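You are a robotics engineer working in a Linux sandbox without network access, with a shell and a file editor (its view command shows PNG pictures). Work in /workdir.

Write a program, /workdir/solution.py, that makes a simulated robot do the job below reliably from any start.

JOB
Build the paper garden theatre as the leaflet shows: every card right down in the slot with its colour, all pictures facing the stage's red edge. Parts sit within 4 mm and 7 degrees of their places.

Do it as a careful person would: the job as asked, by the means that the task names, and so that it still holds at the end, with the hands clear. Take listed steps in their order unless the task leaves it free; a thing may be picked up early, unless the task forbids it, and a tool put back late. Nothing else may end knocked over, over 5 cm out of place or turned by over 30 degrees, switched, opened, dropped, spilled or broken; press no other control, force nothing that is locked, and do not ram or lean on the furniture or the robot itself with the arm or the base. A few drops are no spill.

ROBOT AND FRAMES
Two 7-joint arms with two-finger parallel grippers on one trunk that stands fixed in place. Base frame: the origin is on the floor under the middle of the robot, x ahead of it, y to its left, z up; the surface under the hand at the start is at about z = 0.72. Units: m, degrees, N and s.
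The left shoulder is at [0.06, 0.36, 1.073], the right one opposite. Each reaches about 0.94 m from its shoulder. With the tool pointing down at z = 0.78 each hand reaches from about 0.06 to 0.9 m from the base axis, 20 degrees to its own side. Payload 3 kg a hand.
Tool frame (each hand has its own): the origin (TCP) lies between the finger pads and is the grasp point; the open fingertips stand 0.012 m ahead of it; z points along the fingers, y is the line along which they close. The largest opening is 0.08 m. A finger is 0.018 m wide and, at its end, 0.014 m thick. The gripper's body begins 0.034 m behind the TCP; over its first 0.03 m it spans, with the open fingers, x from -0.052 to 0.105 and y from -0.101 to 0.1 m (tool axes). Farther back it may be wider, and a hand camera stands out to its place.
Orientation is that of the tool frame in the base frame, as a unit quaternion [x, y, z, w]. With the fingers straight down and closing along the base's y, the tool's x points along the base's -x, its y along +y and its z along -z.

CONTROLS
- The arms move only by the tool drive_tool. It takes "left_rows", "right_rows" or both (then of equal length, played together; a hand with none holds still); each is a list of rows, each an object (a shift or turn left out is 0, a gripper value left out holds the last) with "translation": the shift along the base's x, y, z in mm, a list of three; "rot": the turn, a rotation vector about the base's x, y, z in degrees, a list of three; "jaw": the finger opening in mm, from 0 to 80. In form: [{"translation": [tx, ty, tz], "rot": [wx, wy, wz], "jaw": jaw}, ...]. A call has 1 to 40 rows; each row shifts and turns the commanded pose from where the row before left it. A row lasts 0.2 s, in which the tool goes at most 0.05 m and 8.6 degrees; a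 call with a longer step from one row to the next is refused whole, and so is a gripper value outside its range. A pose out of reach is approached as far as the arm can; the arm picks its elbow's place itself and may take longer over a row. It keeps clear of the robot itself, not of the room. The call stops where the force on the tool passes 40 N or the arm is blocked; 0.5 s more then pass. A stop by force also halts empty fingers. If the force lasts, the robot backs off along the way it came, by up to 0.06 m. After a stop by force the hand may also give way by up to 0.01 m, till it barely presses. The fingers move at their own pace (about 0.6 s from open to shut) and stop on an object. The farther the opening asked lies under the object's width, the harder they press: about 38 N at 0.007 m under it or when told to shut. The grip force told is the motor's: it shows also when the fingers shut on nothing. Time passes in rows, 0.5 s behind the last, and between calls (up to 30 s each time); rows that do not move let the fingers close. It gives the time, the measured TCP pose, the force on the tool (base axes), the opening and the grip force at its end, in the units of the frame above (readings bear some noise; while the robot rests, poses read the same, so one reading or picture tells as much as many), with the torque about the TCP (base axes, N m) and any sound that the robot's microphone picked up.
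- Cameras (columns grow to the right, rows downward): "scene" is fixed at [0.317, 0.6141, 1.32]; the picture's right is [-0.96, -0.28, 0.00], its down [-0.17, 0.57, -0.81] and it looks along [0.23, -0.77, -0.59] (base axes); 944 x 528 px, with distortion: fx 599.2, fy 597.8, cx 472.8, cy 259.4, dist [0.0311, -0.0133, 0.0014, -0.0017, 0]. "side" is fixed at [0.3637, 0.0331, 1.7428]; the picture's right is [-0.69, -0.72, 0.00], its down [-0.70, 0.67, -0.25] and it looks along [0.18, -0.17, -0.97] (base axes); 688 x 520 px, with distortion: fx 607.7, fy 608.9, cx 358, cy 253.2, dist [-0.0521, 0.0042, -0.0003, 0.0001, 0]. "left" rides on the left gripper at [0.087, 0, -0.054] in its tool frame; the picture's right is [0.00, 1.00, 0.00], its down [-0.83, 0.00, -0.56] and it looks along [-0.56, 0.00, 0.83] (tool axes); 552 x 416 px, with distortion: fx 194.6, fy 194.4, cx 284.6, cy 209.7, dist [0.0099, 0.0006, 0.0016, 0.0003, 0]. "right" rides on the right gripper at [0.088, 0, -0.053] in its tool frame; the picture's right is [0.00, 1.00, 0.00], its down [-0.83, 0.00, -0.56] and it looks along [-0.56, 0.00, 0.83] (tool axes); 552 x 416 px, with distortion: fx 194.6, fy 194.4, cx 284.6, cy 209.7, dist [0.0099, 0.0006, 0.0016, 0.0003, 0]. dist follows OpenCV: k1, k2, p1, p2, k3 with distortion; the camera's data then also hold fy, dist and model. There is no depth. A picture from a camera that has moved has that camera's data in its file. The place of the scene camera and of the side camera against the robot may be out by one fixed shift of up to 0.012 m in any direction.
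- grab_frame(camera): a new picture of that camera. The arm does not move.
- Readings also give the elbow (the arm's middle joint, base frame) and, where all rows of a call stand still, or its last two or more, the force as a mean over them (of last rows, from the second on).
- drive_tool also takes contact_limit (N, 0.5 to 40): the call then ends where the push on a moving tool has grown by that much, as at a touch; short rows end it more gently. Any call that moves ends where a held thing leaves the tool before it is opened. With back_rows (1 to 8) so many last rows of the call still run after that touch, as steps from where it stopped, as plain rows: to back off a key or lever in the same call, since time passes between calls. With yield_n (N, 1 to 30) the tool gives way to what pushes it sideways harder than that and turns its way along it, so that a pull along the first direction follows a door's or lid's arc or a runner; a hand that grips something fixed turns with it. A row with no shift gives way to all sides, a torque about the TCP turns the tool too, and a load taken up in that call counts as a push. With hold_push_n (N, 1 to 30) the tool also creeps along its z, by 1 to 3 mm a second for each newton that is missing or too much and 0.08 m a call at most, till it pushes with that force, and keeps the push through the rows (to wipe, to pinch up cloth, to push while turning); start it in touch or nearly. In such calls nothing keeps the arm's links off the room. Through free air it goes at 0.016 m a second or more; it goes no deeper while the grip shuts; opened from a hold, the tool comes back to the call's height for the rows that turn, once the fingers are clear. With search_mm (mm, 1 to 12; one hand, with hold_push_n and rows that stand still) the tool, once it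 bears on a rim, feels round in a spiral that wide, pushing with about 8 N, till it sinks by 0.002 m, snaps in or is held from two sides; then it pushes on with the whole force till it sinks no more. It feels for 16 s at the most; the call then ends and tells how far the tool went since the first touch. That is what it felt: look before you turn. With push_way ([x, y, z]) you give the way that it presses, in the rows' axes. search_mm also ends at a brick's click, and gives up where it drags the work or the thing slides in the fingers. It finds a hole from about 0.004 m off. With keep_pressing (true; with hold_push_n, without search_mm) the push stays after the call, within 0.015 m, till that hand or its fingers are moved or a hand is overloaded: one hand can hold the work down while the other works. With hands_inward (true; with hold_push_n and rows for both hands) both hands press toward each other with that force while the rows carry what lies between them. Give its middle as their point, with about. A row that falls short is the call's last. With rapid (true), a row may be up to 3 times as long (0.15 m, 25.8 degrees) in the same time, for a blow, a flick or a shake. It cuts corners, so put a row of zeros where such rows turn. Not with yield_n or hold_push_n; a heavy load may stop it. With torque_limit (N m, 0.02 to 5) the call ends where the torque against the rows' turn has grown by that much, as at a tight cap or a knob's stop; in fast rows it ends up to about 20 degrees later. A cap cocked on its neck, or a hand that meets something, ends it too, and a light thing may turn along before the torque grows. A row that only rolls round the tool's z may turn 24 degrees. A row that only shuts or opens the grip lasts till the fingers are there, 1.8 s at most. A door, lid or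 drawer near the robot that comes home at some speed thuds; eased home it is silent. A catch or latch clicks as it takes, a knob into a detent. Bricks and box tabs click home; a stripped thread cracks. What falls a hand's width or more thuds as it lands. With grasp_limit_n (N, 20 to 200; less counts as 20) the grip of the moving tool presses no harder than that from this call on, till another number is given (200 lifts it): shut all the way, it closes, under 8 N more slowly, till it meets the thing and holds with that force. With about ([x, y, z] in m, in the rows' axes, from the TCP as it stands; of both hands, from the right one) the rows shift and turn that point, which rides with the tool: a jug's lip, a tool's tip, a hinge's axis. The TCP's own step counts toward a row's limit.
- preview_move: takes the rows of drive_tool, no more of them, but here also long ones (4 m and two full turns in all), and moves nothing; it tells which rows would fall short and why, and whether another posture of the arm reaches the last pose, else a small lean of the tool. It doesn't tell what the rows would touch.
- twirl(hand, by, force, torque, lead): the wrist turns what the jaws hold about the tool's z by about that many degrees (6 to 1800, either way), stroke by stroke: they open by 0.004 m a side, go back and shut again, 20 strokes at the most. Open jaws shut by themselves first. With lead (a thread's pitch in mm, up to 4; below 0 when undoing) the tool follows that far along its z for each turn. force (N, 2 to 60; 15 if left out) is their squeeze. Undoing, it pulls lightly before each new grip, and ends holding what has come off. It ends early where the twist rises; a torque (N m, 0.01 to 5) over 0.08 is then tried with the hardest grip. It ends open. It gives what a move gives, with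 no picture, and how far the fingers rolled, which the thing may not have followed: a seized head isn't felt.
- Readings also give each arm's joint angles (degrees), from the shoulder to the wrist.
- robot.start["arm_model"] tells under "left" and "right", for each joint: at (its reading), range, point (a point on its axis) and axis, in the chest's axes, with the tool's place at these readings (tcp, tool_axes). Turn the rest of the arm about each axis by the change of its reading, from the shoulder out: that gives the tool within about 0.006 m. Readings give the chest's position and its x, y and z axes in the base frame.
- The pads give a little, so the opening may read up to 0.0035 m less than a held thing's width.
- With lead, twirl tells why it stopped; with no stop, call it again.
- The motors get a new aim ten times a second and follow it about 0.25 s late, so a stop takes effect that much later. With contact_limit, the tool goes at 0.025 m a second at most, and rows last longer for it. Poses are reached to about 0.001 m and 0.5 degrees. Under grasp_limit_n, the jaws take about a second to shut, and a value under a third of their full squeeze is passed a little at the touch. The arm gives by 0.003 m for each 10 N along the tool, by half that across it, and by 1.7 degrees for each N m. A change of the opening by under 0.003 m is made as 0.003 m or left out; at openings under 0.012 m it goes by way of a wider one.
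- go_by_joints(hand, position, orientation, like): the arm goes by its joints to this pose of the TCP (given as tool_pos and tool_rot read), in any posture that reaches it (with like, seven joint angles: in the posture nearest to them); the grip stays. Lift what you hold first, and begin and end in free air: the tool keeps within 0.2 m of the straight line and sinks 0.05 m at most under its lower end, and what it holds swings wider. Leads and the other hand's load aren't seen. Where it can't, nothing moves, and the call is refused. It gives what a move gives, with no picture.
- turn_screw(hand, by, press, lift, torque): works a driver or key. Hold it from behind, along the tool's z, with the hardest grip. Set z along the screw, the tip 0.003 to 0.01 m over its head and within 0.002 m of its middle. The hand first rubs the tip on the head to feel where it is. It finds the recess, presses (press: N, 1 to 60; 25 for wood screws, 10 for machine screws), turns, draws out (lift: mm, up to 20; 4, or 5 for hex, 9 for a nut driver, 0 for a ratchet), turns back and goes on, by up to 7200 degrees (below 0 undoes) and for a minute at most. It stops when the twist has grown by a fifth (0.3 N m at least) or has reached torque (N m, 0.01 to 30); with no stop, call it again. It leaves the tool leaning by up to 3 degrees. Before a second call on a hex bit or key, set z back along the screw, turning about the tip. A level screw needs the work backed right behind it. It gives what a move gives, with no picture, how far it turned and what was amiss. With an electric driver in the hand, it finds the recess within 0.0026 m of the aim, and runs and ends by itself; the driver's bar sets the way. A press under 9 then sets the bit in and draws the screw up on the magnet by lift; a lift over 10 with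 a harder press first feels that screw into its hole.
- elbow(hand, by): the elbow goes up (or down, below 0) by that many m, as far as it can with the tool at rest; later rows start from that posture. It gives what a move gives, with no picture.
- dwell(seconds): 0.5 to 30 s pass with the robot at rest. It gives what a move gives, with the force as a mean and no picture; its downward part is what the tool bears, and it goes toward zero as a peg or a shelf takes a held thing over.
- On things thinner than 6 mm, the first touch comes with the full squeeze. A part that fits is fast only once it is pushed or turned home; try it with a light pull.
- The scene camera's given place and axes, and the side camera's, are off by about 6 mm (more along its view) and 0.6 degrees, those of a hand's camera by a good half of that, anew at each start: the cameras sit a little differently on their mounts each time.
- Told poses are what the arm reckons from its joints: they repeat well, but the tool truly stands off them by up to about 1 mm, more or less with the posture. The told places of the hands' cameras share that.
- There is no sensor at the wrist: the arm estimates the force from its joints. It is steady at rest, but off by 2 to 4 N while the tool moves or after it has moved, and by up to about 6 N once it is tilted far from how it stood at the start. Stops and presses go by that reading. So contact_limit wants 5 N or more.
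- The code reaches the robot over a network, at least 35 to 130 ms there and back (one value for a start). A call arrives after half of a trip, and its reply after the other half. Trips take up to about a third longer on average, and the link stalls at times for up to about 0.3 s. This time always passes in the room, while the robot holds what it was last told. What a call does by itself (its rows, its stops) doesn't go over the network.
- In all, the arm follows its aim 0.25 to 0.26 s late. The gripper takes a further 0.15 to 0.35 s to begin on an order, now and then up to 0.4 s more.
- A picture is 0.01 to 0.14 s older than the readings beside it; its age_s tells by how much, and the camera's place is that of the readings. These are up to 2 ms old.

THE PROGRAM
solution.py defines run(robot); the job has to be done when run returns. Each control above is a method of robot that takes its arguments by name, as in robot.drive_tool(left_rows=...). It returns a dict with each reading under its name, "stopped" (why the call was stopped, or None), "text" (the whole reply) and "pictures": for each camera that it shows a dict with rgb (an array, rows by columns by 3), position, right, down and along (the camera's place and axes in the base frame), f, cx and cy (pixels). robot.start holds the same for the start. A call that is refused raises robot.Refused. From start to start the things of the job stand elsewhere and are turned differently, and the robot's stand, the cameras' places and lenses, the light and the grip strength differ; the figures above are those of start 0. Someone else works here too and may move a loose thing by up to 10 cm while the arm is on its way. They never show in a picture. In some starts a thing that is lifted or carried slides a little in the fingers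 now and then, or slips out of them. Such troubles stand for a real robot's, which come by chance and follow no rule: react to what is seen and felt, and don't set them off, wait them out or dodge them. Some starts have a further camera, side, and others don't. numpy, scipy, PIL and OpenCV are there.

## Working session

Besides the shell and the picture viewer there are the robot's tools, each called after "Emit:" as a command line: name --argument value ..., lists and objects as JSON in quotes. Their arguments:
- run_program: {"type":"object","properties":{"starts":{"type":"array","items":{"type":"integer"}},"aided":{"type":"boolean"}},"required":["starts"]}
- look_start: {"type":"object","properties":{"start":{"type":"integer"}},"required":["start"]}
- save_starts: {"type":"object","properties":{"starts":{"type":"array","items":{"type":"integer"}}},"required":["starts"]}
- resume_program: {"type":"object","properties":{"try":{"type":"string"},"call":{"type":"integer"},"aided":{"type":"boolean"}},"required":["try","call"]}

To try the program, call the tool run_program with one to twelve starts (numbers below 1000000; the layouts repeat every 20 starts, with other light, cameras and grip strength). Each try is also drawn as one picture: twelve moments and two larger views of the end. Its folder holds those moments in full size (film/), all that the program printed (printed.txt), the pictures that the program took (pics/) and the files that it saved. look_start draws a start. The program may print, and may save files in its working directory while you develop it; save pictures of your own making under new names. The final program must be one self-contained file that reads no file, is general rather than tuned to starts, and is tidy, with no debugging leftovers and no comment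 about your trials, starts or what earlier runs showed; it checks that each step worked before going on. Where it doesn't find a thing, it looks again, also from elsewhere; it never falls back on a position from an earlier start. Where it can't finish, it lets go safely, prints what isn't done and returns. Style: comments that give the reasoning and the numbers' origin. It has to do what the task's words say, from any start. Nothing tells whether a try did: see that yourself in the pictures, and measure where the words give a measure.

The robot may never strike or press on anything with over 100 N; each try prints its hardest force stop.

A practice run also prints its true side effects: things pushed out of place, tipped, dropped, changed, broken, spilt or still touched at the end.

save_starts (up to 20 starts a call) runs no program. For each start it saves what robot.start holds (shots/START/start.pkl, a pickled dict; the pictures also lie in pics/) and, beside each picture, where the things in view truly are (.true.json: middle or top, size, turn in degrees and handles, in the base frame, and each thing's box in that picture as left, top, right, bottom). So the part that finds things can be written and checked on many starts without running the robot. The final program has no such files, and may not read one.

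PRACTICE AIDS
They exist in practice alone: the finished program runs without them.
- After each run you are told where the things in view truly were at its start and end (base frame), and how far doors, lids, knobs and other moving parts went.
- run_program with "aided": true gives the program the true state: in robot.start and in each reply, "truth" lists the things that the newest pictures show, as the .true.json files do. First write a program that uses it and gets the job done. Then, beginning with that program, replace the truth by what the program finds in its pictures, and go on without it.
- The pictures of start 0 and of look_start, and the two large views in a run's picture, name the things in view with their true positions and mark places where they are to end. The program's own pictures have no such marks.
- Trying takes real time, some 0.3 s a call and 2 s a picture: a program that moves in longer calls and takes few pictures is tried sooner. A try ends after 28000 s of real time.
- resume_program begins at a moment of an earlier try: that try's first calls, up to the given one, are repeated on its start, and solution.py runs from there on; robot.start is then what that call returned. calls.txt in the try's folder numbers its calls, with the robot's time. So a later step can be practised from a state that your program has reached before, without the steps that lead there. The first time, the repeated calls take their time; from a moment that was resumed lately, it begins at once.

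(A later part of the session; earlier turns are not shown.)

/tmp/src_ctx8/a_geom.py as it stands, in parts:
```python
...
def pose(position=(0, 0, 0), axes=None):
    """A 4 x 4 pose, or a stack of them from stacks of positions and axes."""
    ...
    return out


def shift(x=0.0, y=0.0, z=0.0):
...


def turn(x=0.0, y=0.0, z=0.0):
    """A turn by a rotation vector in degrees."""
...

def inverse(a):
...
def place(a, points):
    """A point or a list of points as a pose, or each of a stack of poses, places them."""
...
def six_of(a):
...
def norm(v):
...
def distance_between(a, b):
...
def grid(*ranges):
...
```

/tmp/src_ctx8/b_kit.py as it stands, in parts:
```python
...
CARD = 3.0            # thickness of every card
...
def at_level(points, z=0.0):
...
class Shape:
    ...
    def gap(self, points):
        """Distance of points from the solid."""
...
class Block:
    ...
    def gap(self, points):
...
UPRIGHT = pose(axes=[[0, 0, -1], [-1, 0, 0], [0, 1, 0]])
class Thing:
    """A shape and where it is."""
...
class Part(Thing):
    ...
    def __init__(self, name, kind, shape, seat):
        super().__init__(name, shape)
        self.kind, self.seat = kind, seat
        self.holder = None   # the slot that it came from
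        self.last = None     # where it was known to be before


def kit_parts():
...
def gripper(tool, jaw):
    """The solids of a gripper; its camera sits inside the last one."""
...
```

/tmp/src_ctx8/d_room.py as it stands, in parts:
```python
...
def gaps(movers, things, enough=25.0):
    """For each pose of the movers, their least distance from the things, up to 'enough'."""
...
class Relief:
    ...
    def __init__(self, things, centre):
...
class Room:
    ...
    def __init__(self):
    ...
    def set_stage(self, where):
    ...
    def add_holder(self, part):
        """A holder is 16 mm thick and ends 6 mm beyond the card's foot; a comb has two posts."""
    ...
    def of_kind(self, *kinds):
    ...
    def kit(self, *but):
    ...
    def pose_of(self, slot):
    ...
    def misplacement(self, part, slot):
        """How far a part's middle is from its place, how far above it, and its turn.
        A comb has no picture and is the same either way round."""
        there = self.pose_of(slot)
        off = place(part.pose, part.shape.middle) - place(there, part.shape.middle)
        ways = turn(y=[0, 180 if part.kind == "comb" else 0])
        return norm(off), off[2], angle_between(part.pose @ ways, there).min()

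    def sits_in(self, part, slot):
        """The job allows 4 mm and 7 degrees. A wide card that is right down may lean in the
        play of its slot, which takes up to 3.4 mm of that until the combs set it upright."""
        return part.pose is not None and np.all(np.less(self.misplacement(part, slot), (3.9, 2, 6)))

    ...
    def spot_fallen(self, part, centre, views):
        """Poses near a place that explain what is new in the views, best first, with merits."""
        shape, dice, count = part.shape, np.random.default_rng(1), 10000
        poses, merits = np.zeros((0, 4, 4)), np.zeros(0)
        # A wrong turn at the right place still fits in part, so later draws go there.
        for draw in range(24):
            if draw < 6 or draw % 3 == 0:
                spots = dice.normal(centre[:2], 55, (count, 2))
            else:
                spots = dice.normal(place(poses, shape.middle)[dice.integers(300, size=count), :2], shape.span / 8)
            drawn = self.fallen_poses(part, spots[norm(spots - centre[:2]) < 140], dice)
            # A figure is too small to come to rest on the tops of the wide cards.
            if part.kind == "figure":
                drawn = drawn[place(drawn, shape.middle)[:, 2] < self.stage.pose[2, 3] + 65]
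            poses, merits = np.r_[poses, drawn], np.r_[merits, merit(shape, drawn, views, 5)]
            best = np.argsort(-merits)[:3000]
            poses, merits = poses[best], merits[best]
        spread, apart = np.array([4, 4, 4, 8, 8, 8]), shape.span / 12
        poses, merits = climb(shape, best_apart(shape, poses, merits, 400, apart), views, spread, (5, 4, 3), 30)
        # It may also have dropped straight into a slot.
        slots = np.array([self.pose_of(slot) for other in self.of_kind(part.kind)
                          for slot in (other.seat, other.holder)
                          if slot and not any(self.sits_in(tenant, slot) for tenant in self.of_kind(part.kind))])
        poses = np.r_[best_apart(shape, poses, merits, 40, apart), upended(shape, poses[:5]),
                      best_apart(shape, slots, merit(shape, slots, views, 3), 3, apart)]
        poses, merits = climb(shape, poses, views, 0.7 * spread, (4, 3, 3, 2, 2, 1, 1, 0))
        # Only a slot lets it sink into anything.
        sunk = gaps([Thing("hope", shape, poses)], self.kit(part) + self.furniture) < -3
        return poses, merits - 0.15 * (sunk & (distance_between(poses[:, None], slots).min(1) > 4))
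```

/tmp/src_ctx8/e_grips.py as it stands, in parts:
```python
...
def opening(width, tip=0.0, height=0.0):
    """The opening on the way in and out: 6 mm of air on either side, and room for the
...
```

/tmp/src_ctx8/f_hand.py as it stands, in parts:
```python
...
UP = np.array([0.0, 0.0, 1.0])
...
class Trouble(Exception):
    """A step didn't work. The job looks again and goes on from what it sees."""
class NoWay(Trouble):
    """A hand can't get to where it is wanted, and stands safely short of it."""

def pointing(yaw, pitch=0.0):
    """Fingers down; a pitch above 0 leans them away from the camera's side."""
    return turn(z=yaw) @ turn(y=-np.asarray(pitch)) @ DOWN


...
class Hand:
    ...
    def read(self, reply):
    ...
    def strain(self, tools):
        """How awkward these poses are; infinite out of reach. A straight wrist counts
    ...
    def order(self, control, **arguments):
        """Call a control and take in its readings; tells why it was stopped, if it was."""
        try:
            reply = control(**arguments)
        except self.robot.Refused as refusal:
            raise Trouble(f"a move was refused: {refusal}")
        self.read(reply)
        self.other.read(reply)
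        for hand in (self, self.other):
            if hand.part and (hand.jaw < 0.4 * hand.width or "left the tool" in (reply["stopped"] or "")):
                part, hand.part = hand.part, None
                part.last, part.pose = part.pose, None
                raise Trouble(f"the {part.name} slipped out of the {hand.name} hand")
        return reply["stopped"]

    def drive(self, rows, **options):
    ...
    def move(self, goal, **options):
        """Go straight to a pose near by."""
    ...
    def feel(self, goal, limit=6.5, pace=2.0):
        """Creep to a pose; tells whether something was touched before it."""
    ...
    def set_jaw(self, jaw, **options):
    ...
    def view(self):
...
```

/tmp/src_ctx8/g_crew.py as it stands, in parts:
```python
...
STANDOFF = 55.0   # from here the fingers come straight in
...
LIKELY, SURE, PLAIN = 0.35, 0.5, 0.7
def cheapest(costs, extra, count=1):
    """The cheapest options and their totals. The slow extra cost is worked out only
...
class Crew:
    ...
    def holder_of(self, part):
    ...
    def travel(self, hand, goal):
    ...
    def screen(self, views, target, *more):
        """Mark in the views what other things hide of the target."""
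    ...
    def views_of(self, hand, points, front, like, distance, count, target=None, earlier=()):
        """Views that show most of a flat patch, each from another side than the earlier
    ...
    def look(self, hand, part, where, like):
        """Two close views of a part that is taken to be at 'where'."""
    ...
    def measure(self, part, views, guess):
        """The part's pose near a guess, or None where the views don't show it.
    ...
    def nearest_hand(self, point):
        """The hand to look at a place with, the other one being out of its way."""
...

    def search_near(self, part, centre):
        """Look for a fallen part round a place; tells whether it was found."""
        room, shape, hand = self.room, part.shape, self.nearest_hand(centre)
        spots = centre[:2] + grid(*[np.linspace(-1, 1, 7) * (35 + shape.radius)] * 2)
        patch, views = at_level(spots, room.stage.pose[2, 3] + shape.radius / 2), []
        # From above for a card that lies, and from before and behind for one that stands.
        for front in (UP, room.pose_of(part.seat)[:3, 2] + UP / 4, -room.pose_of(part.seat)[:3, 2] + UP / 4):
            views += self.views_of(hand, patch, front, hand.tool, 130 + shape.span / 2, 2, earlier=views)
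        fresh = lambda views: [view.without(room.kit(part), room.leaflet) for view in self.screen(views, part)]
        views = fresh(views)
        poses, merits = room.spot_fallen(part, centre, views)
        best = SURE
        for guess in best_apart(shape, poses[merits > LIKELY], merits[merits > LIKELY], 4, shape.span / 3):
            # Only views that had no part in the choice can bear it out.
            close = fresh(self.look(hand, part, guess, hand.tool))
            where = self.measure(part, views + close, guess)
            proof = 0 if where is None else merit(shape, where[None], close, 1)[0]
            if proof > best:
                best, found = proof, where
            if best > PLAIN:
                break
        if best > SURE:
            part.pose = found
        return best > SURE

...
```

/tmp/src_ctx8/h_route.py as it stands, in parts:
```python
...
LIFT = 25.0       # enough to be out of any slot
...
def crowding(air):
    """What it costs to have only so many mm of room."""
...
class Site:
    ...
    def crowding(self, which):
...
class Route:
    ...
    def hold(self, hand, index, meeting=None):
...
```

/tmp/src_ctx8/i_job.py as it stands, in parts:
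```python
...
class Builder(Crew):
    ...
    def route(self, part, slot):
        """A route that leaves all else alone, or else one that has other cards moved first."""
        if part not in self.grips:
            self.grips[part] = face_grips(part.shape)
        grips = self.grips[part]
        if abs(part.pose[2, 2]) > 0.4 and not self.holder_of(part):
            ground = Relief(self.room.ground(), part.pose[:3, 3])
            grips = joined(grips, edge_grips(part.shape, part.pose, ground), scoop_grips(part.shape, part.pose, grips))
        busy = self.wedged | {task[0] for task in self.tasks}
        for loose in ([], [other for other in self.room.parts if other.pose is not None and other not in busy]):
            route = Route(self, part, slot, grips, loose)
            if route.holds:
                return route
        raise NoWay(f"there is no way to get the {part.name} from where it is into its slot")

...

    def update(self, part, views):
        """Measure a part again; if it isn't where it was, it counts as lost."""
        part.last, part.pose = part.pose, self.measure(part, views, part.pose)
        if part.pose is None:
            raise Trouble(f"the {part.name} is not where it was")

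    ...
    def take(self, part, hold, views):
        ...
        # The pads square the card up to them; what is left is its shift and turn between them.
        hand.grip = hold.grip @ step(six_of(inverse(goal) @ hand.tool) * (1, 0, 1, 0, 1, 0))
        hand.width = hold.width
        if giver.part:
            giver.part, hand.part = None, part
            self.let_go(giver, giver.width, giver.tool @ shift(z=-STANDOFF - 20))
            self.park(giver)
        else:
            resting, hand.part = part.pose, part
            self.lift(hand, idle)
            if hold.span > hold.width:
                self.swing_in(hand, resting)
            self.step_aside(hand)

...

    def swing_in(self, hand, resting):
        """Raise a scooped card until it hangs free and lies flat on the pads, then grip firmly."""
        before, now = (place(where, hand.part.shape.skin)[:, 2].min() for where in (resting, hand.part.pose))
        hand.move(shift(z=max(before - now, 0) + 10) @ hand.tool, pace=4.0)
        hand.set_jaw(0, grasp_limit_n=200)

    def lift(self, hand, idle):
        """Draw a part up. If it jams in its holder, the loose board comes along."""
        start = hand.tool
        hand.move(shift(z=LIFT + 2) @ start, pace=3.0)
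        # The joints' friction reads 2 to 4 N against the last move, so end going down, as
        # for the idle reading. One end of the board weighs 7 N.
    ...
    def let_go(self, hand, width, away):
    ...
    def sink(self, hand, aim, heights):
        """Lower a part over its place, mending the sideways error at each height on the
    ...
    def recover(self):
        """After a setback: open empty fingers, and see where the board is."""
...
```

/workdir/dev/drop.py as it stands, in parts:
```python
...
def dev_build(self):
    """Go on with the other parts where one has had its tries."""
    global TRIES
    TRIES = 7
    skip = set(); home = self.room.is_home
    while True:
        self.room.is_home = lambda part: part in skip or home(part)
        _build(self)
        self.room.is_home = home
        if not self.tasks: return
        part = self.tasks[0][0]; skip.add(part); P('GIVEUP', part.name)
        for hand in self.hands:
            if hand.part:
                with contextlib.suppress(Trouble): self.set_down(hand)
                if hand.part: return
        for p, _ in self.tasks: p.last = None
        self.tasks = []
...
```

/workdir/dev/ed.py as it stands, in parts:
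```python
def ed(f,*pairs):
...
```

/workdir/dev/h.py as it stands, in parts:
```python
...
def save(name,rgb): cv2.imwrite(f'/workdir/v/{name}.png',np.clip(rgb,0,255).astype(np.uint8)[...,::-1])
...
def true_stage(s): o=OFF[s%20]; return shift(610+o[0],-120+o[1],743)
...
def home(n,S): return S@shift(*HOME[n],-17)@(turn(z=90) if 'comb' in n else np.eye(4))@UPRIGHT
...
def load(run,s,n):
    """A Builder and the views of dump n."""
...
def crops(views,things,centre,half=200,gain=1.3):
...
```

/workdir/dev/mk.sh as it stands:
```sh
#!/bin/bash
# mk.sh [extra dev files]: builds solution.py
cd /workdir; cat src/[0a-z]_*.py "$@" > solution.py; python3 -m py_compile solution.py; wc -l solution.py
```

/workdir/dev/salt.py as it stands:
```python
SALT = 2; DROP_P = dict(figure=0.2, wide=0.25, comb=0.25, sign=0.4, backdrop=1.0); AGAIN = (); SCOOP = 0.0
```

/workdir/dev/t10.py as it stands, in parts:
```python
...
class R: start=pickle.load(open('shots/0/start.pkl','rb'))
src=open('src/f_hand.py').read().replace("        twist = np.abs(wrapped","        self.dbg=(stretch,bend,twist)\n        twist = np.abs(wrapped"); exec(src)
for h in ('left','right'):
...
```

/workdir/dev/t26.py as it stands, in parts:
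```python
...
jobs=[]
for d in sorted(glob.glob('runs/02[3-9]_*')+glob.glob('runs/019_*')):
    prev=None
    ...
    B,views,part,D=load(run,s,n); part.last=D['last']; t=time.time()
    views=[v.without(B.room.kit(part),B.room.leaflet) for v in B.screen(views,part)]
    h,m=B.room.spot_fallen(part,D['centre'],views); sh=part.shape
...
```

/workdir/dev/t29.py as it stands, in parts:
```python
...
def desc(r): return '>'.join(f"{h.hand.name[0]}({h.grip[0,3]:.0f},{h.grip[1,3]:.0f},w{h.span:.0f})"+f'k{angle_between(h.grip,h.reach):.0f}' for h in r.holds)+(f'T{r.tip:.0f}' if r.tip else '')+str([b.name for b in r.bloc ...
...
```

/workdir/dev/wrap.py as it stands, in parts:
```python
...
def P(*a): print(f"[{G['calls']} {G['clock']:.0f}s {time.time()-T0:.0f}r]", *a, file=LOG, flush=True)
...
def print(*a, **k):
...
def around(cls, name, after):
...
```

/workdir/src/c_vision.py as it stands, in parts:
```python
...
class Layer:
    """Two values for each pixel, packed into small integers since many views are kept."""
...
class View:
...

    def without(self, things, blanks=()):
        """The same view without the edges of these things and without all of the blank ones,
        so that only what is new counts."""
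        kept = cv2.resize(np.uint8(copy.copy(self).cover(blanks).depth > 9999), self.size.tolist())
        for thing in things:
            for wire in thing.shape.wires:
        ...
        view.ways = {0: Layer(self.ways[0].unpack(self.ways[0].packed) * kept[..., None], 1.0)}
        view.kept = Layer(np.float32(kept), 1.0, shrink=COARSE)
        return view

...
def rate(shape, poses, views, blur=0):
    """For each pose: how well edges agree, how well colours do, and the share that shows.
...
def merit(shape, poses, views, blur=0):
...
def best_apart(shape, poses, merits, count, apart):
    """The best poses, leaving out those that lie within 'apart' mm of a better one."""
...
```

```bash
cd /workdir; cat > /tmp/e2.py <<'EOF'
exec(open('/workdir/dev/ed.py').read())
s=open('/workdir/src/g_crew.py').read()
i=s.index('    def search_near(self')
s=s[:i]+'''    def search_near(self, part, centre, rounds):
        """Look for a fallen part round a place; tells whether it was found."""
        room, shape, hand = self.room, part.shape, self.nearest_hand(centre)
        spots = centre[:2] + grid(*[np.linspace(-1, 1, 7) * (35 + shape.radius)] * 2)
        patch, views = at_level(spots, room.stage.pose[2, 3] + shape.radius / 2), []
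        facing, best, found = room.pose_of(part.seat)[:3, 2], SURE, None

        def fresh(views, *blanks):
            return [view.without(room.kit(part), blanks) for view in self.screen(views, part)]

        for _ in range(rounds):
            # From above for a card that lies, and from before and behind for one that stands.
            for front in (UP, facing + UP / 4, -facing + UP / 4):
                views += self.views_of(hand, patch, front, hand.tool, 130 + shape.span / 2, 2, earlier=views)
            # The leaflet's pictures of the cards would lead the search astray.
            poses, merits = room.spot_fallen(part, centre, fresh(views, room.leaflet))
            for guess in best_apart(shape, poses[merits > LIKELY], merits[merits > LIKELY], 4, shape.span / 3):
                close = self.look(hand, part, guess, hand.tool)
                where = self.measure(part, fresh(views + close), guess)
                # Only views that had no part in the choice can bear it out. If they don't,
                # they keep the next round from making the same choice.
                proof = 0 if where is None else merit(shape, where[None], fresh(close), 1)[0]
                if proof > best:
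                    best, found = proof, where
                if best > PLAIN:
                    part.pose = found
                    return True
                views += close
        part.pose = found
        return found is not None

    def hunt(self, part):
        """Look for a lost part where it was last and where it slipped, then all over the board."""
        traces = [place(where, part.shape.middle) for where in (part.last, part.slipped) if where is not None]
        traces = traces[:1] + [trace for trace in traces[1:] if norm(trace - traces[0]) > 40]
        tiles = place(self.room.stage.pose, grid([-130, 30], np.arange(-320, 321, 160), [0]))
        tiles = sorted(tiles, key=lambda tile: norm(tile - traces[-1]) if traces else 0)
        for centre, rounds in [(trace, 2) for trace in traces] + [(tile, 1) for tile in tiles]:
            with contextlib.suppress(NoWay):
                if self.search_near(part, centre, rounds):
                    return
        raise NoWay(f"the {part.name} is not to be found")
'''
open('/workdir/src/g_crew.py','w').write(s)
ed('b_kit.py','''        self.holder = None   # the slot that it came from
        self.last = None     # where it was known to be before
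''','''        self.holder = None    # the slot that it came from
        self.last = None      # where it was known to be before
        self.slipped = None   # where it last slipped out of a hand
''')
ed('f_hand.py','''                part.last, part.pose = part.pose, None
''','''                part.last = part.slipped = part.pose
                part.pose = None
''')
ed('d_room.py','''        poses, merits = np.zeros((0, 4, 4)), np.zeros(0)
''','''        poses, merits = np.zeros((0, 4, 4)), np.zeros(0)

        def remote(poses):
            """Most cards land within 50 mm, and hardly any beyond 140."""
            return 0.15 * (norm(place(poses, shape.middle)[:, :2] - centre[:2]) / 140) ** 2

''','''np.r_[merits, merit(shape, drawn, views, 5)]''','''np.r_[merits, merit(shape, drawn, views, 5) - remote(drawn)]''',
'''        poses = np.r_[best_apart(shape, poses, merits, 40, apart), upended''','''        poses = np.r_[best_apart(shape, poses, merits - remote(poses), 40, apart), upended''',
'''        return poses, merits - 0.15 * (sunk''','''        return poses, merits - remote(poses) - 0.15 * (sunk''')
ed('dev/t26.py','v.without(B.room.kit(part),B.room.leaflet)','v.without(B.room.kit(part),[B.room.leaflet])',"glob.glob('runs/02[3-9]_*')+glob.glob('runs/019_*')","glob.glob('runs/02[3-6]_*')")
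EOF
python3 /tmp/e2.py; (OMP_NUM_THREADS=1 python3 dev/t26.py 0 > /tmp/t26a.txt 2>&1 &) ; (OMP_NUM_THREADS=1 python3 dev/t26.py 1 > /tmp/t26b.txt 2>&1 &); sleep 1; grep -n "right comb" runs/026_start160/log.txt | head -3; awk '/took right comb/{f=1} f{print; n++} n>24{exit}' runs/026_start160/log.txt | grep -v STOP | cut -c1-200
```

```text
270:[1003 1785s 2072r] route right comb left(13,25) z[ 0.2 -1.   0. ] w3 k0 T0 127 blockers [] 2cpu
272:[1010 1800s 2081r]   measure 128 right comb [-0.7 -0.9 -1.2 -0.   0.2 -0. ] e0.78 c0.74 v0.91 [1.08, 1.07] err [ 0.8  0.6 -0.7] true yaw 0.0 tilt 0 z [0.726, 0.758]
273:[1012 1802s 2083r]   measure 129 right comb [-0.  -0.  -0.1  0.   0.  -0. ] e0.78 c0.73 v0.91 [1.08, 1.06, 0.37] err [ 0.8  0.6 -0.7] true yaw 0.0 tilt 0 z [0.726, 0.758]
[1019 1816s 2096r]   took right comb jaw 2.2 [-0.9 -0.   0.   0.   0.3  0. ] [16.6, 31.1, -0.7, 129.2, -14.7, 10.7, 30.3] err [ 0.5 -0.1  7. ] true yaw 0.0 tilt 1 z [0.742, 0.778]
[1022 1822s 2103r]   register 130 True [611.48, -120.11, 742.75, 0.04, -0.01, 0.31] [0.6, 0.2, -0.1, -0.0, 0.0, 0.3] e0.49
[1027 1830s 2119r]   sink 10.2 [-0.4 -0.4] [0.1, 0.0, 0.8] err [1.5 0.5 5.5] true yaw 0.0 tilt 4 z [0.822, 0.866]
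[1029 1832s 2126r]   sink 9.4 [ 0.7 -0. ] [-0.8, 0.8, 4.2] err [1.1 0.1 5.6] true yaw 0.0 tilt 4 z [0.822, 0.864]
[1031 1835s 2133r]   sink 9.8 [ 0.1 -0.2] [0.7, 1.4, 2.0] err [1.5 0.3 6.1] true yaw 0.0 tilt 4 z [0.822, 0.865]
[1033 1838s 2141r]   sink 9.6 [ 0.3 -0. ] [-0.1, 0.7, 2.9] err [1.2 0.5 5.8] true yaw 0.0 tilt 4 z [0.822, 0.864]
[1035 1842s 2151r]   sink 9.7 [-0.3 -0.1] [1.4, 2.6, 2.6] err [1.6 0.  6. ] true yaw 1.0 tilt 4 z [0.822, 0.865]
[1037 1845s 2161r]   sink 9.4 [ 0.1 -0.6] [-0.4, 2.4, 4.0] err [1.5 0.2 5.7] true yaw 0.0 tilt 4 z [0.822, 0.864]
[1039 1848s 2173r]   sink 9.7 [-0.1  0.7] [2.2, -0.8, 3.4] err [1.3 0.6 6. ] true yaw 0.0 tilt 4 z [0.822, 0.864]
[1041 1851s 2184r]   sink 9.8 [0.1 0.1] [-0.2, 2.7, 2.7] err [ 1.5 -0.2  6.1] true yaw 1.0 tilt 4 z [0.822, 0.865]
[1043 1854s 2192r]   sink 9.4 [-0.5 -0.5] [1.0, 1.4, 4.1] err [1.9 0.3 5.7] true yaw 0.0 tilt 4 z [0.822, 0.864]
[1044 1856s 2197r] PRINT the right comb doesn't go into its slot; looking again
[1046 1860s 2201r]   elbow right [  79.  -539.1 1346.2] [  88.9 -420.2 1392.9] [-137.8, 12.6, 128.7, 133.2, 11.6, 58.1, -58.7]
[1048 1862s 2207r]   TRAVEL the right hand has no free way [ 658.2 -343.6 1004.6 -104.1  103.8   37.9] [364.9  -2.1 915.4   0.  140.    0. ] [ 658.2 -343.6 1004.6 -104.1  103.8   37.9] [-143.2, -25.9,
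[1053 1873s 2222r]   register 132 True [610.81, -122.32, 744.19, 0.04, -0.01, 0.14] [-0.7, -2.2, 1.4, -0.0, -0.0, -0.2] e0.49
[1055 1879s 2228r]   elbow right [ -13.  -501.  1359.1] [  -8.  -425.1 1386.1] [-160.8, 28.3, 152.0, 149.8, -5.2, 61.6, 27.5]
```

```bash
cd /workdir; cat > /tmp/e3.py <<'EOF'
exec(open('/workdir/dev/ed.py').read())
ed('f_hand.py','''def pointing(yaw''','''class NoGrip(NoWay):
    """There is no grip that gets a part from where it is into its slot."""


def pointing(yaw''')
ed('i_job.py','''raise NoWay(f"there is no way to get the''','''raise NoGrip(f"there is no way to get the''',
'''    def update(self, part, views):''','''    def pushes(self, hand, part, stroke):
        """The best place for shut fingers on the rim of a card, and the level way in its
        plane to push it from there."""
        shape, things = part.shape, self.room.kit(part) + self.room.furniture
        cards = [thing for thing in things if isinstance(thing, Part)]
        frames = turn(z=np.degrees(np.arctan2(-part.pose[0, 2], part.pose[1, 2])) + np.array([0, 180]))
        room = []
        for frame in frames:
            moved = pose(np.outer([0.3, 0.7, 1.1], stroke * frame[:3, 0]) + 1.5 * UP) @ part.pose
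            # It may rub along what it leans on, and should end as far from that as can be.
            apart = np.min([card.shape.gap(place(inverse(card.pose) @ moved[-1], shape.skin)) for card in cards], 0)
            room.append(np.minimum(apart, 25).mean() if gaps([Thing("card", shape, moved)], things).min() > -3 else -np.inf)
        rim = place(part.pose, at_level(shape.edges["coarse"][0]))
        point, side, aside, lean, spin = grid(np.arange(len(rim)), [0, 1], [0, -5, 5], [0, 25, 50], np.arange(0, 360, 90)).T
        tools = pose(rim[point]) @ frames[side] @ shift(y=aside) @ turn(y=-lean) @ pointing(spin)
        ways = frames[side, :3, 0]
        # In line with its middle, a card slides and doesn't turn.
        levers = norm(np.cross(rim[point] - place(part.pose, shape.middle), ways))
        costs = hand.strain(tools) + levers / 20 + np.abs(aside) / 10 - np.array(room)[side] / 2

        def cramped(i):
            before = shift(z=[[0], [20], [50]]) @ pose(-30 * ways[i]) @ tools[i]
            along = pose(np.multiply.outer([-15, 0, stroke / 2 - 5, stroke - 10], ways[i])) @ tools[i]
            air = np.r_[gaps(gripper(before.reshape(-1, 4, 4), 0), things + [part], 5.5),
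                        gaps(gripper(along.reshape(-1, 4, 4), 0), things, 5.5)]
            return crowding(air.reshape(-1, len(i)).min(0))

        best, _ = cheapest(costs, cramped)
        if not len(best):
            raise NoWay(f"there is no room to push the {part.name}")
        return tools[best[0]], ways[best[0]]

    def nudge(self, part):
        """Push a card that leans on another so closely that no finger gets between them,
        until its end sticks out by more than a finger's width."""
        hand, stroke = self.nearest_hand(part.pose[:3, 3]), 20 + part.shape.span / 10
        self.update(part, self.look(hand, part, part.pose, hand.tool))
        tool, way = self.pushes(hand, part, stroke)
        path = pose(np.outer(np.arange(-30, 1), way)) @ tool
        touch = path[np.argmax(gaps(gripper(path, 0), [part]) < 0.5)]
        hand.set_jaw(0)
        self.travel(hand, path[0])
        hand.feel(pose(min(stroke, stroke - 10 + distance_between(touch, tool)) * way) @ touch)
        hand.move(path[0], pace=12.0)
        hand.move(shift(z=50) @ path[0], pace=12.0, jaw=0)
        hand.set_jaw(opening(CARD))
        hopes = pose(np.outer(np.arange(stroke + 5), way)) @ part.pose
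        views = self.look(hand, part, hopes[-5], hand.tool)
        part.pose = hopes[merit(part.shape, hopes, self.screen(views, part), 3).argmax()]
        self.wedged.clear()
        self.update(part, views)

    def update(self, part, views):''',
'''                if isinstance(trouble, NoWay) and len(self.tasks) > 1 and part.pose is not None \\
                        and not self.holder_of(part):
                    self.wedged.add(self.tasks.pop()[0])
                with contextlib.suppress(Trouble):
                    self.recover()
''','''                resting = part.pose is not None and not self.holder_of(part)
                if resting and isinstance(trouble, NoWay) and len(self.tasks) > 1:
                    self.wedged.add(self.tasks.pop()[0])
                elif resting and isinstance(trouble, NoGrip):
                    with contextlib.suppress(Trouble):
                        self.nudge(part)
                with contextlib.suppress(Trouble):
                    self.recover()
''',
'''            resting, hand.part = part.pose, part
            self.lift(hand, idle)
            if hold.span > hold.width:
                self.swing_in(hand, resting)
''','''            start, resting, hand.part = hand.tool, part.pose, part
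            self.lift(hand, idle)
            if hold.span > hold.width:
                self.swing_in(hand, start, resting)
''',
'''    def swing_in(self, hand, resting):''','''    def swing_in(self, hand, start, resting):''',
'''        hand.set_jaw(0, grasp_limit_n=200)

    def lift''','''        hand.set_jaw(0, grasp_limit_n=200)
        if hand.jaw > CARD + 1.5:
            self.sink(hand, start, (12, 0))
            self.let_go(hand, hand.jaw, hand.tool @ shift(z=-STANDOFF))
            raise Trouble("there is more than one card between the fingers")

    def lift''')
ed('d_room.py','''        """How far a part's middle is from its place, how far above it, and its turn.
        A comb has no picture and is the same either way round."""
        there = self.pose_of(slot)
        off = place(part.pose, part.shape.middle) - place(there, part.shape.middle)
''','''        """How far a part is from its place, how far above it, and its turn. A wide card
        leans in the play of its slot until the combs set it upright, so it is judged lower
        down. A comb has no picture and is the same either way round."""
        there, mark = self.pose_of(slot), part.shape.middle / (2 if part.kind == "wide" else 1)
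        off = place(part.pose, mark) - place(there, mark)
''','''        """The job allows 4 mm and 7 degrees. A wide card that is right down may lean in the
        play of its slot, which takes up to 3.4 mm of that until the combs set it upright."""
''','''        """The job allows 4 mm and 7 degrees; a card that is right down is within 2 mm in height."""
''')
EOF
python3 /tmp/e3.py
cat > dev/t31.py <<'EOF'
exec(open('dev/t29.py').read().split("B=Builder(R)")[0])
B=Builder(R); parts=B.room.parts
for s in map(int,sys.argv[1:]):
  for name,foot,z,tilt in (('backdrop',83,-7,32),('backdrop',62,-17,19),('green arch',-92,-7,30),('green arch',-92,-7,-30),('yellow arch',24,-7,30)):
    S=true_stage(s); B.room.__init__(); B.room.parts=parts
    for p in parts: p.pose=None
    B.room.set_stage(S)
    for p in parts: p.pose=home(p.name,S); B.room.add_holder(p)
    for p in parts:
        if p.name==name: break
        p.pose=B.room.pose_of(p.seat)
    p.pose=S@shift(foot,201,z+1)@turn(y=-tilt)@UPRIGHT; B.tasks=[(p,p.seat)]; t=time.time()
    hand=min(B.hands,key=lambda h: norm(h.shoulder-p.pose[:3,3])); stroke=20+p.shape.span/10
    try:
        tool,way=B.pushes(hand,p,stroke); o=f'{hand.name} at {(inverse(p.pose)@tool)[:3,3]} z{tool[:3,2]} y{tool[:3,1]} way{way} {time.time()-t:.0f}s'
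        path = pose(np.outer(np.arange(-30, 1), way)) @ tool; o+=f' touch {np.argmax(gaps(gripper(path, 0), [p]) < 0.5)-30}'
        p.pose=pose(stroke*way)@p.pose
        r=B.route(p,p.seat); o+=' | '+desc(r)
        if r.blockers:
            q=r.blockers[-1]; B.tasks.append((q,q.seat))
            try: o+=' then '+desc(B.route(q,q.seat))
            except Trouble: o+=' then NONE'
    except Trouble as e: o=(o if 'no way' in str(e) else '')+' NONE '+str(e)[:25]
    print(s,name,tilt,o,round(time.time()-t),flush=True)
EOF
OMP_NUM_THREADS=1 python3 dev/t31.py 0 13
```

```text
0 backdrop 32 left at [-71.88  85.08  -4.24] z[ 0. -0. -1.] y[0. 1. 0.] way[-0. -1.  0.] 1s touch -18 | r(61,97,w3)k0[] 10
0 backdrop 19 left at [-71.88  86.1   -4.73] z[ 0. -0. -1.] y[0. 1. 0.] way[-0. -1.  0.] 2s touch -22 | r(53,106,w3)k0[] 7
0 green arch 30 left at [-71.88  85.23  -4.33] z[-0.  0. -1.] y[-0. -1.  0.] way[-0. -1.  0.] 2s touch -19 | r(53,109,w3)k0[] 7
0 green arch -30 left at [-71.88  85.23   4.33] z[ 0. -0. -1.] y[0. 1. 0.] way[-0. -1.  0.] 2s touch -19 | r(53,109,w8)k20[] 10
0 yellow arch 30 left at [-71.88  85.23  -4.33] z[ 0. -0. -1.] y[0. 1. 0.] way[-0. -1.  0.] 3s touch -19 | r(69,109,w3)k0[] 11
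13 backdrop 32 left at [-71.88  85.08  -4.24] z[ 0. -0. -1.] y[0. 1. 0.] way[-0. -1.  0.] 2s touch -18 | r(61,97,w3)k0[] 5
13 backdrop 19 left at [-71.88  86.1   -4.73] z[ 0. -0. -1.] y[0. 1. 0.] way[-0. -1.  0.] 2s touch -22 | r(61,97,w3)k0[] 3
13 green arch 30 left at [-71.88  85.23  -4.33] z[ 0. -0. -1.] y[0. 1. 0.] way[-0. -1.  0.] 3s touch -19 | r(53,109,w3)k0[] 8
13 green arch -30 left at [-71.88  85.23   4.33] z[ 0. -0. -1.] y[0. 1. 0.] way[-0. -1.  0.] 2s touch -19 | r(61,109,w12)k35[] 11
13 yellow arch 30 left at [-71.88  85.23  -4.33] z[ 0. -0. -1.] y[0. 1. 0.] way[-0. -1.  0.] 3s touch -19 | r(69,109,w3)k0[] 10
```

```bash
cd /workdir; cat > /tmp/e4.py <<'EOF'
exec(open('/workdir/dev/ed.py').read())
ed('i_job.py','''pose(min(stroke, stroke - 10 + distance_between(touch, tool)) * way) @ touch''','''pose(stroke * way) @ touch''',
'''shift(z=50) @ path[0], pace=12.0, jaw=0)''','''shift(z=50) @ path[0], pace=12.0)''')
EOF
python3 /tmp/e4.py
cat > dev/lean.py <<'EOF'

# ===== wide cards left leaning on a neighbour (development only) =====
_aside = Builder.step_aside
def lean_aside(self, hand):
    part = hand.part; done = G.setdefault('leant', set())
    others = [p for p in self.room.of_kind('wide') if p is not part and p.pose is not None and 40 < distance_between(p.pose, part.pose) < 75]
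    if part.kind != 'wide' or part in done or not others or len(done) >= 3: return _aside(self, hand)
    done.add(part); way = np.sign(others[0].pose[0, 3] - part.pose[0, 3]); aside = (-4, 16, -4)[len(done) - 1]
    foot = part.pose[:3, 3]
    goal = shift(way * aside, 0, -LIFT + (13 if aside < 8 else 4)) @ pose(foot) @ turn(y=way * 7) @ pose(-foot) @ hand.tool
    hand.move(shift(z=goal[2, 3] * 0 + hand.tool[2, 3] - goal[2, 3]) @ goal, pace=10.0); hand.feel(goal)
    part.last = part.slipped = part.pose; hand.part = None; part.pose = None
    hand.drive([{'jaw': 60}, {}]); hand.move(shift(z=60) @ hand.tool, pace=12.0); hand.set_jaw(15); P('LEANT', part.name)
    raise Trouble(f'the {part.name} slipped out of the test')
Builder.step_aside = lean_aside
around(Builder, 'pushes', lambda self, out, hand, part, stroke: P('  push', part.name, hand.name, six_of(out[0]), out[1]))
_nudge = Builder.nudge
def a_nudge(self, part):
    try: _nudge(self, part); P('NUDGED', part.name)
    except Trouble as t: P('NUDGE FAILED', t); raise
Builder.nudge = a_nudge
EOF
sed -i 's/skip = set(); home/skip = {p for p in self.room.parts if p.kind in SKIP}; home/' dev/drop.py
echo "SALT = 3; DROP_P = dict(figure=0.0, wide=0.0, comb=0.0, sign=0.0); AGAIN = (); SKIP = ('figure', 'comb', 'sign')" > dev/salt.py
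cat /tmp/t26[ab].txt | wc -l; pgrep -f t26.py | wc -l; cat /tmp/t26[ab].txt | cut -c1-120 | awk '{print}' | grep -v "off \[[0-4]," 
```

```text
62
2
24 125 262 green arch off [5, 2, 12, 8] [0.83 0.75 0.46 0.56] tilt 10 tilt 10 was 0.46 t18
24 129 169 sign off [-1, -1, -1, -1] [1.05 0.96 0.72 0.35] tilt 1  was 0.97 t17
24 131 71 tulip off [84, 1, 85, 83] [0.87 0.75 0.64 0.55] tilt 84 tilt 0 z was 0.68 t21
26 160 146 sign off [-1, -1, -1, -1] [1.01 0.9  0.71 0.71] tilt 0  was 0.95 t18
26 167 73 gate off [191, 201, 181, 190] [0.85 0.85 0.77 0.78] tilt 127 tilt 12 was 0.52 t23
26 169 129 left comb off [279, 279, 281, 387] [ 1.01  1.    0.46 -0.1 ] tilt 0 tilt 0 z was 0.75 t17
24 129 41 daisy off [120, 120, 138, 2] [0.68 0.65 0.63 0.57] tilt 84 tilt 0 z was 0.41 t21
24 129 158 left comb off [48, 49, 4, 4] [1.13 1.12 0.86 0.82] tilt 1 tilt 90 was 1.02 t16
24 131 247 left comb off [374, 374, 108, 437] [ 1.1   1.09 -0.09 -0.11] tilt 1 tilt 0 z was 1.03 t17
26 163 110 backdrop off [9, 6, 112, 30] [0.8  0.76 0.58 0.54] tilt 33 tilt 32 was 0.54 t20
```

```bash
cd /workdir; cat > dev/t32.py <<'EOF'
exec(open('dev/h.py').read())
for run,s,n in ((26,167,73),(24,131,71),(24,129,41)):
    B,views,part,D=load(run,s,n); part.last=D['last']; sh=part.shape
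    views=[v.without(B.room.kit(part),[B.room.leaflet]) for v in B.screen(views,part)]
    h,m=B.room.spot_fallen(part,D['centre'],views)
    T=[t for t in D['truth'] if part.name.split()[-1] in t['name']][0]; c=1000*np.array(T['centre'])
    print(part.name,'centre',D['centre'],'true',c,'stage',B.room.stage.pose[:3,3]); 
    for w in best_apart(sh,h,m,2,sh.span/3): print(place(w,sh.middle),w[:3,2],np.array(rate(sh,w[None],views)).T,'\n',np.array([np.array(rate(sh,w[None],[v])).ravel() for v in views]).T)
    if s==167: save('a',np.vstack([crops(views[:3],[Thing('',sh,h[m.argmax()])],place(h[m.argmax()],sh.middle),130),crops(views[3:],[Thing('',sh,h[m.argmax()])],place(h[m.argmax()],sh.middle),130),crops(views[:3],[],c,130),crops(views[3:],[],c,130)]))
EOF
OMP_NUM_THREADS=1 python3 dev/t32.py
```

```text
gate centre [ 514.54 -121.06  845.06] true [ 520. -160.  766.] stage [ 559.07 -120.96  743.97]
[502.27  29.91 751.33] [-0.87 -0.33 -0.38] [[0.7  0.29 0.44]] 
 [[-0.01  0.01  0.32  0.73  0.   -0.  ]
 [ 0.   -0.01  0.17  0.32  0.   -0.01]
 [ 0.25  0.43  0.39  0.46  0.    0.01]]
[504.37  39.48 748.8 ] [-0.94 -0.18 -0.29] [[0.7  0.31 0.4 ]] 
 [[ 0.    0.04  0.26  0.71  0.   -0.  ]
 [ 0.01 -0.    0.16  0.35  0.   -0.03]
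 [ 0.22  0.42  0.34  0.42  0.    0.02]]
tulip centre [ 628.85 -124.96  831.49] true [ 602. -183.  757.] stage [688.65  21.74 744.26]
[ 678.2  -212.3   736.73] [-0.44  0.24 -0.87] [[0.56 0.61 0.49]] 
 [[ 0.44  0.48  0.39  0.02  0.14  0.33]
 [ 0.57  0.38  0.45 -0.01  0.15  0.53]
 [ 0.58  0.5   0.47  0.06  0.3   0.42]]
[ 602.46 -182.73  756.03] [-0.97 -0.23 -0.01] [[0.63 0.24 0.87]] 
 [[0.19 0.62 0.62 0.46 0.59 0.27]
 [0.18 0.07 0.15 0.19 0.22 0.25]
 [1.   1.   1.   0.65 0.97 0.6 ]]
daisy centre [ 570.87 -362.77  832.64] true [ 548. -415.  757.] stage [ 659.06 -220.18  744.24]
[ 606.07 -310.18  755.98] [0.02 0.88 0.48] [[0.51 0.33 0.43]] 
 [[ 0.34  0.4   0.4   0.1   0.1   0.15]
 [-0.05 -0.14 -0.14  0.45  0.45  0.3 ]
 [ 0.64  0.39  0.39  0.33  0.33  0.55]]
[ 606.21 -310.22  756.61] [-0.01  0.89  0.46] [[0.48 0.35 0.43]] 
 [[ 0.25  0.36  0.37  0.15  0.14  0.13]
 [-0.02 -0.13 -0.12  0.44  0.43  0.33]
 [ 0.61  0.37  0.37  0.36  0.36  0.62]]
```

View /workdir/v/a.png

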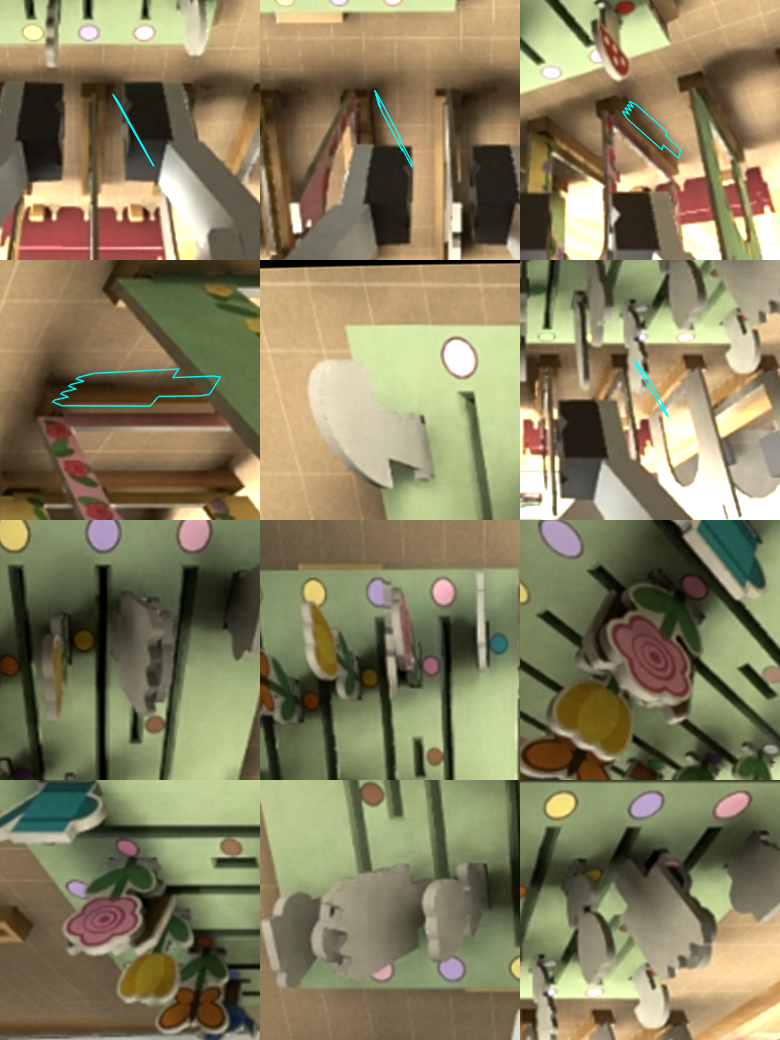

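```bash
cd /workdir; pkill -f t26.py; cat > /tmp/e5.py <<'EOF'
exec(open('/workdir/dev/ed.py').read())
ed('c_vision.py','''    def without(self, things, blanks=()):
        """The same view without the edges of these things and without all of the blank ones,
        so that only what is new counts."""''','''    def without(self, things, blanks=(), doubt=0.0):
        """The same view without the edges of these things and without all of the blank ones,
        so that only what is new counts. An edge that runs there is missed by the share 'doubt'."""''',
'''Layer(np.float32(kept), 1.0''','''Layer(np.maximum(np.float32(kept), doubt), 1.0''')
ed('g_crew.py','''        def fresh(views, *blanks):
            return [view.without(room.kit(part), blanks) for view in self.screen(views, part)]
''','''        def fresh(views, *more):
            return [view.without(room.kit(part), *more) for view in self.screen(views, part)]
''','''            # The leaflet's pictures of the cards would lead the search astray.
            poses, merits = room.spot_fallen(part, centre, fresh(views, room.leaflet))''',
'''            # The leaflet's pictures would lead the search astray, and among so many poses
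            # some would win by lying where little can be told.
            poses, merits = room.spot_fallen(part, centre, fresh(views, [room.leaflet], 0.6))''')
ed('dev/t26.py','[B.room.leaflet])','[B.room.leaflet],float(sys.argv[2]))')
EOF
python3 /tmp/e5.py; cat /tmp/t26[ab].txt > /tmp/t26_0.txt; (OMP_NUM_THREADS=1 python3 dev/t26.py 0 0.6 > /tmp/t26a.txt 2>&1 &) ; (OMP_NUM_THREADS=1 python3 dev/t26.py 1 0.6 > /tmp/t26b.txt 2>&1 &); sleep 575; cat /tmp/t26[ab].txt | wc -l
```

```text
51
```

```bash
cd /workdir; while pgrep -f t26.py >/dev/null; do sleep 5; done; cat /tmp/t26[ab].txt | wc -l; cat > dev/t26s.py <<'EOF'
import sys,re,numpy as np
for l in sys.stdin:
    m=re.search(r'off \[(.*?)\] \[(.*?)\]',l)
    if not m or 'comb' in l or 'sign' in l: continue
    o=np.array(m[1].split(','),float); s=np.array(m[2].split(),float)
    t=s[o<11].max(initial=0); f=s[o>25].max(initial=0)
    if t-f<0.15 or t<0.5: print(l[:100].rstrip())
EOF
cat /tmp/t26[ab].txt | python3 dev/t26s.py; echo; python3 dev/t26s.py < /tmp/t26_0.txt
```

```text
68
24 131 71 tulip off [86, 1, 87, 1] [0.78 0.71 0.62 0.49] tilt 85 tilt 0 z was 0.68 t23
24 131 133 rose off [1, 143, 140, 141] [0.63 0.52 0.51 0.51] tilt 0 tilt 0 z was 0.59 t19
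26 163 183 yellow arch off [2, 2, 188, 36] [0.47 0.4  0.31 0.31] tilt 58 tilt 58 was 0.39 t20
26 167 73 gate off [1, 67, 67, 5] [0.54 0.48 0.47 0.47] tilt 10 tilt 12 was 0.52 t25
24 129 41 daisy off [1, 128, 138, 156] [0.55 0.46 0.58 0.54] tilt 1 tilt 0 z was 0.41 t24
24 129 80 gate off [3, 11, 95, 96] [0.77 0.6  0.64 0.57] tilt 1 tilt 0 z was 0.76 t25
26 167 117 backdrop off [2, 3, 104, 39] [0.62 0.57 0.43 0.48] tilt 27 tilt 28 was 0.54 t21

23 118 64 gate off [2, 142, 147, 139] [0.76 0.75 0.76 0.74] tilt 2 tilt 0 z was 0.62 t19
24 131 71 tulip off [84, 1, 85, 83] [0.87 0.75 0.64 0.55] tilt 84 tilt 0 z was 0.68 t21
24 131 133 rose off [1, 112, 113, 140] [0.75 0.63 0.6  0.59] tilt 0 tilt 0 z was 0.59 t18
26 167 73 gate off [191, 201, 181, 190] [0.85 0.85 0.77 0.78] tilt 127 tilt 12 was 0.52 t23
24 129 41 daisy off [120, 120, 138, 2] [0.68 0.65 0.63 0.57] tilt 84 tilt 0 z was 0.41 t21
24 129 80 gate off [3, 81, 83, 91] [0.81 0.77 0.7  0.65] tilt 1 tilt 0 z was 0.76 t22
26 167 117 backdrop off [3, 4, 87, 53] [0.83 0.77 0.72 0.71] tilt 27 tilt 28 was 0.54 t20
```

```bash
cd /workdir; dev/mk.sh dev/wrap.py dev/drop.py dev/lean.py dev/salt.py; cat dev/dig.py
```

```text
2414 solution.py
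import re,sys,glob
run=int(sys.argv[1])
for d in ([f'/workdir/runs/{run:03d}_start{s}' for s in sys.argv[2:]] or sorted(glob.glob(f'/workdir/runs/{run:03d}_*'))):
    print('==',d[-10:]); cur=[]; bad=False
    for l in open(d+'/log.txt'):
        m=re.match(r'\[(\d+) \d+s \d+r\]\s+(.*)',l)
        if not m: print(l.rstrip()[:150]); continue
        c,t=m[1],m[2]
        if t.startswith('route'):
            hs=re.findall(r'(left|right)\(.*?w(\d+) (k\d\d)?',t); cur.append('R'+'>'.join(h[0]+w+k for h,w,k in hs))
        elif t.startswith('measure'):
            q=re.match(r'measure (\d+) .*?(NONE|\]) e.*err \[(.*?)\].*tilt (\d+)',t)
            if q:
                e=max(abs(float(x)) for x in q[3].split())
                if q[2]=='NONE' or e>2.5: cur.append(f"m{q[1]}{'N' if q[2]=='NONE' else ''}:{e:.0f}")
                elif q[4]!='0' and not any(x==f't{q[4]}' for x in cur): cur.append(f't{q[4]}')
        elif t.startswith(('TROUBLE','PRINT')):
            t=re.sub(r'TROUBLE |PRINT |the | from where.*|; looking again| on their way.*','',t); cur.append(f'@{c}<{t}>'); bad=True
        elif t.startswith('INJECT'): cur.append('INJ')
        elif t.startswith('UNWIND'): cur.append(f'@{c}UNW'+t.split()[2][0]); bad=True
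        elif t.startswith('took'): cur.append('took')
        elif t.startswith('sink'): cur.append('s'+t.split()[1].split('.')[0])
        elif t.startswith('STOP') and 'changed by' not in t: cur.append(f'@{c}STOP:'+('block' if 'blocked' in t else 'slip' if 'left the' in t else 'force' if 'passed' in t else t[30:70])); bad=True
        elif t.startswith('register') and 'False' in t: cur.append('noreg')
        elif t.startswith(('HOME','GIVEUP','CLEAR','PARKED')):
            if bad or len(cur)>5: print(' ',t,':',re.sub(r'<[a-z ]+ slipped out of \w+ hand>','<slip>',' '.join(cur))[:420])
            cur=[]; bad=False
        elif t.startswith('END'): print(' ',t,' '.join(cur)[:200])
```

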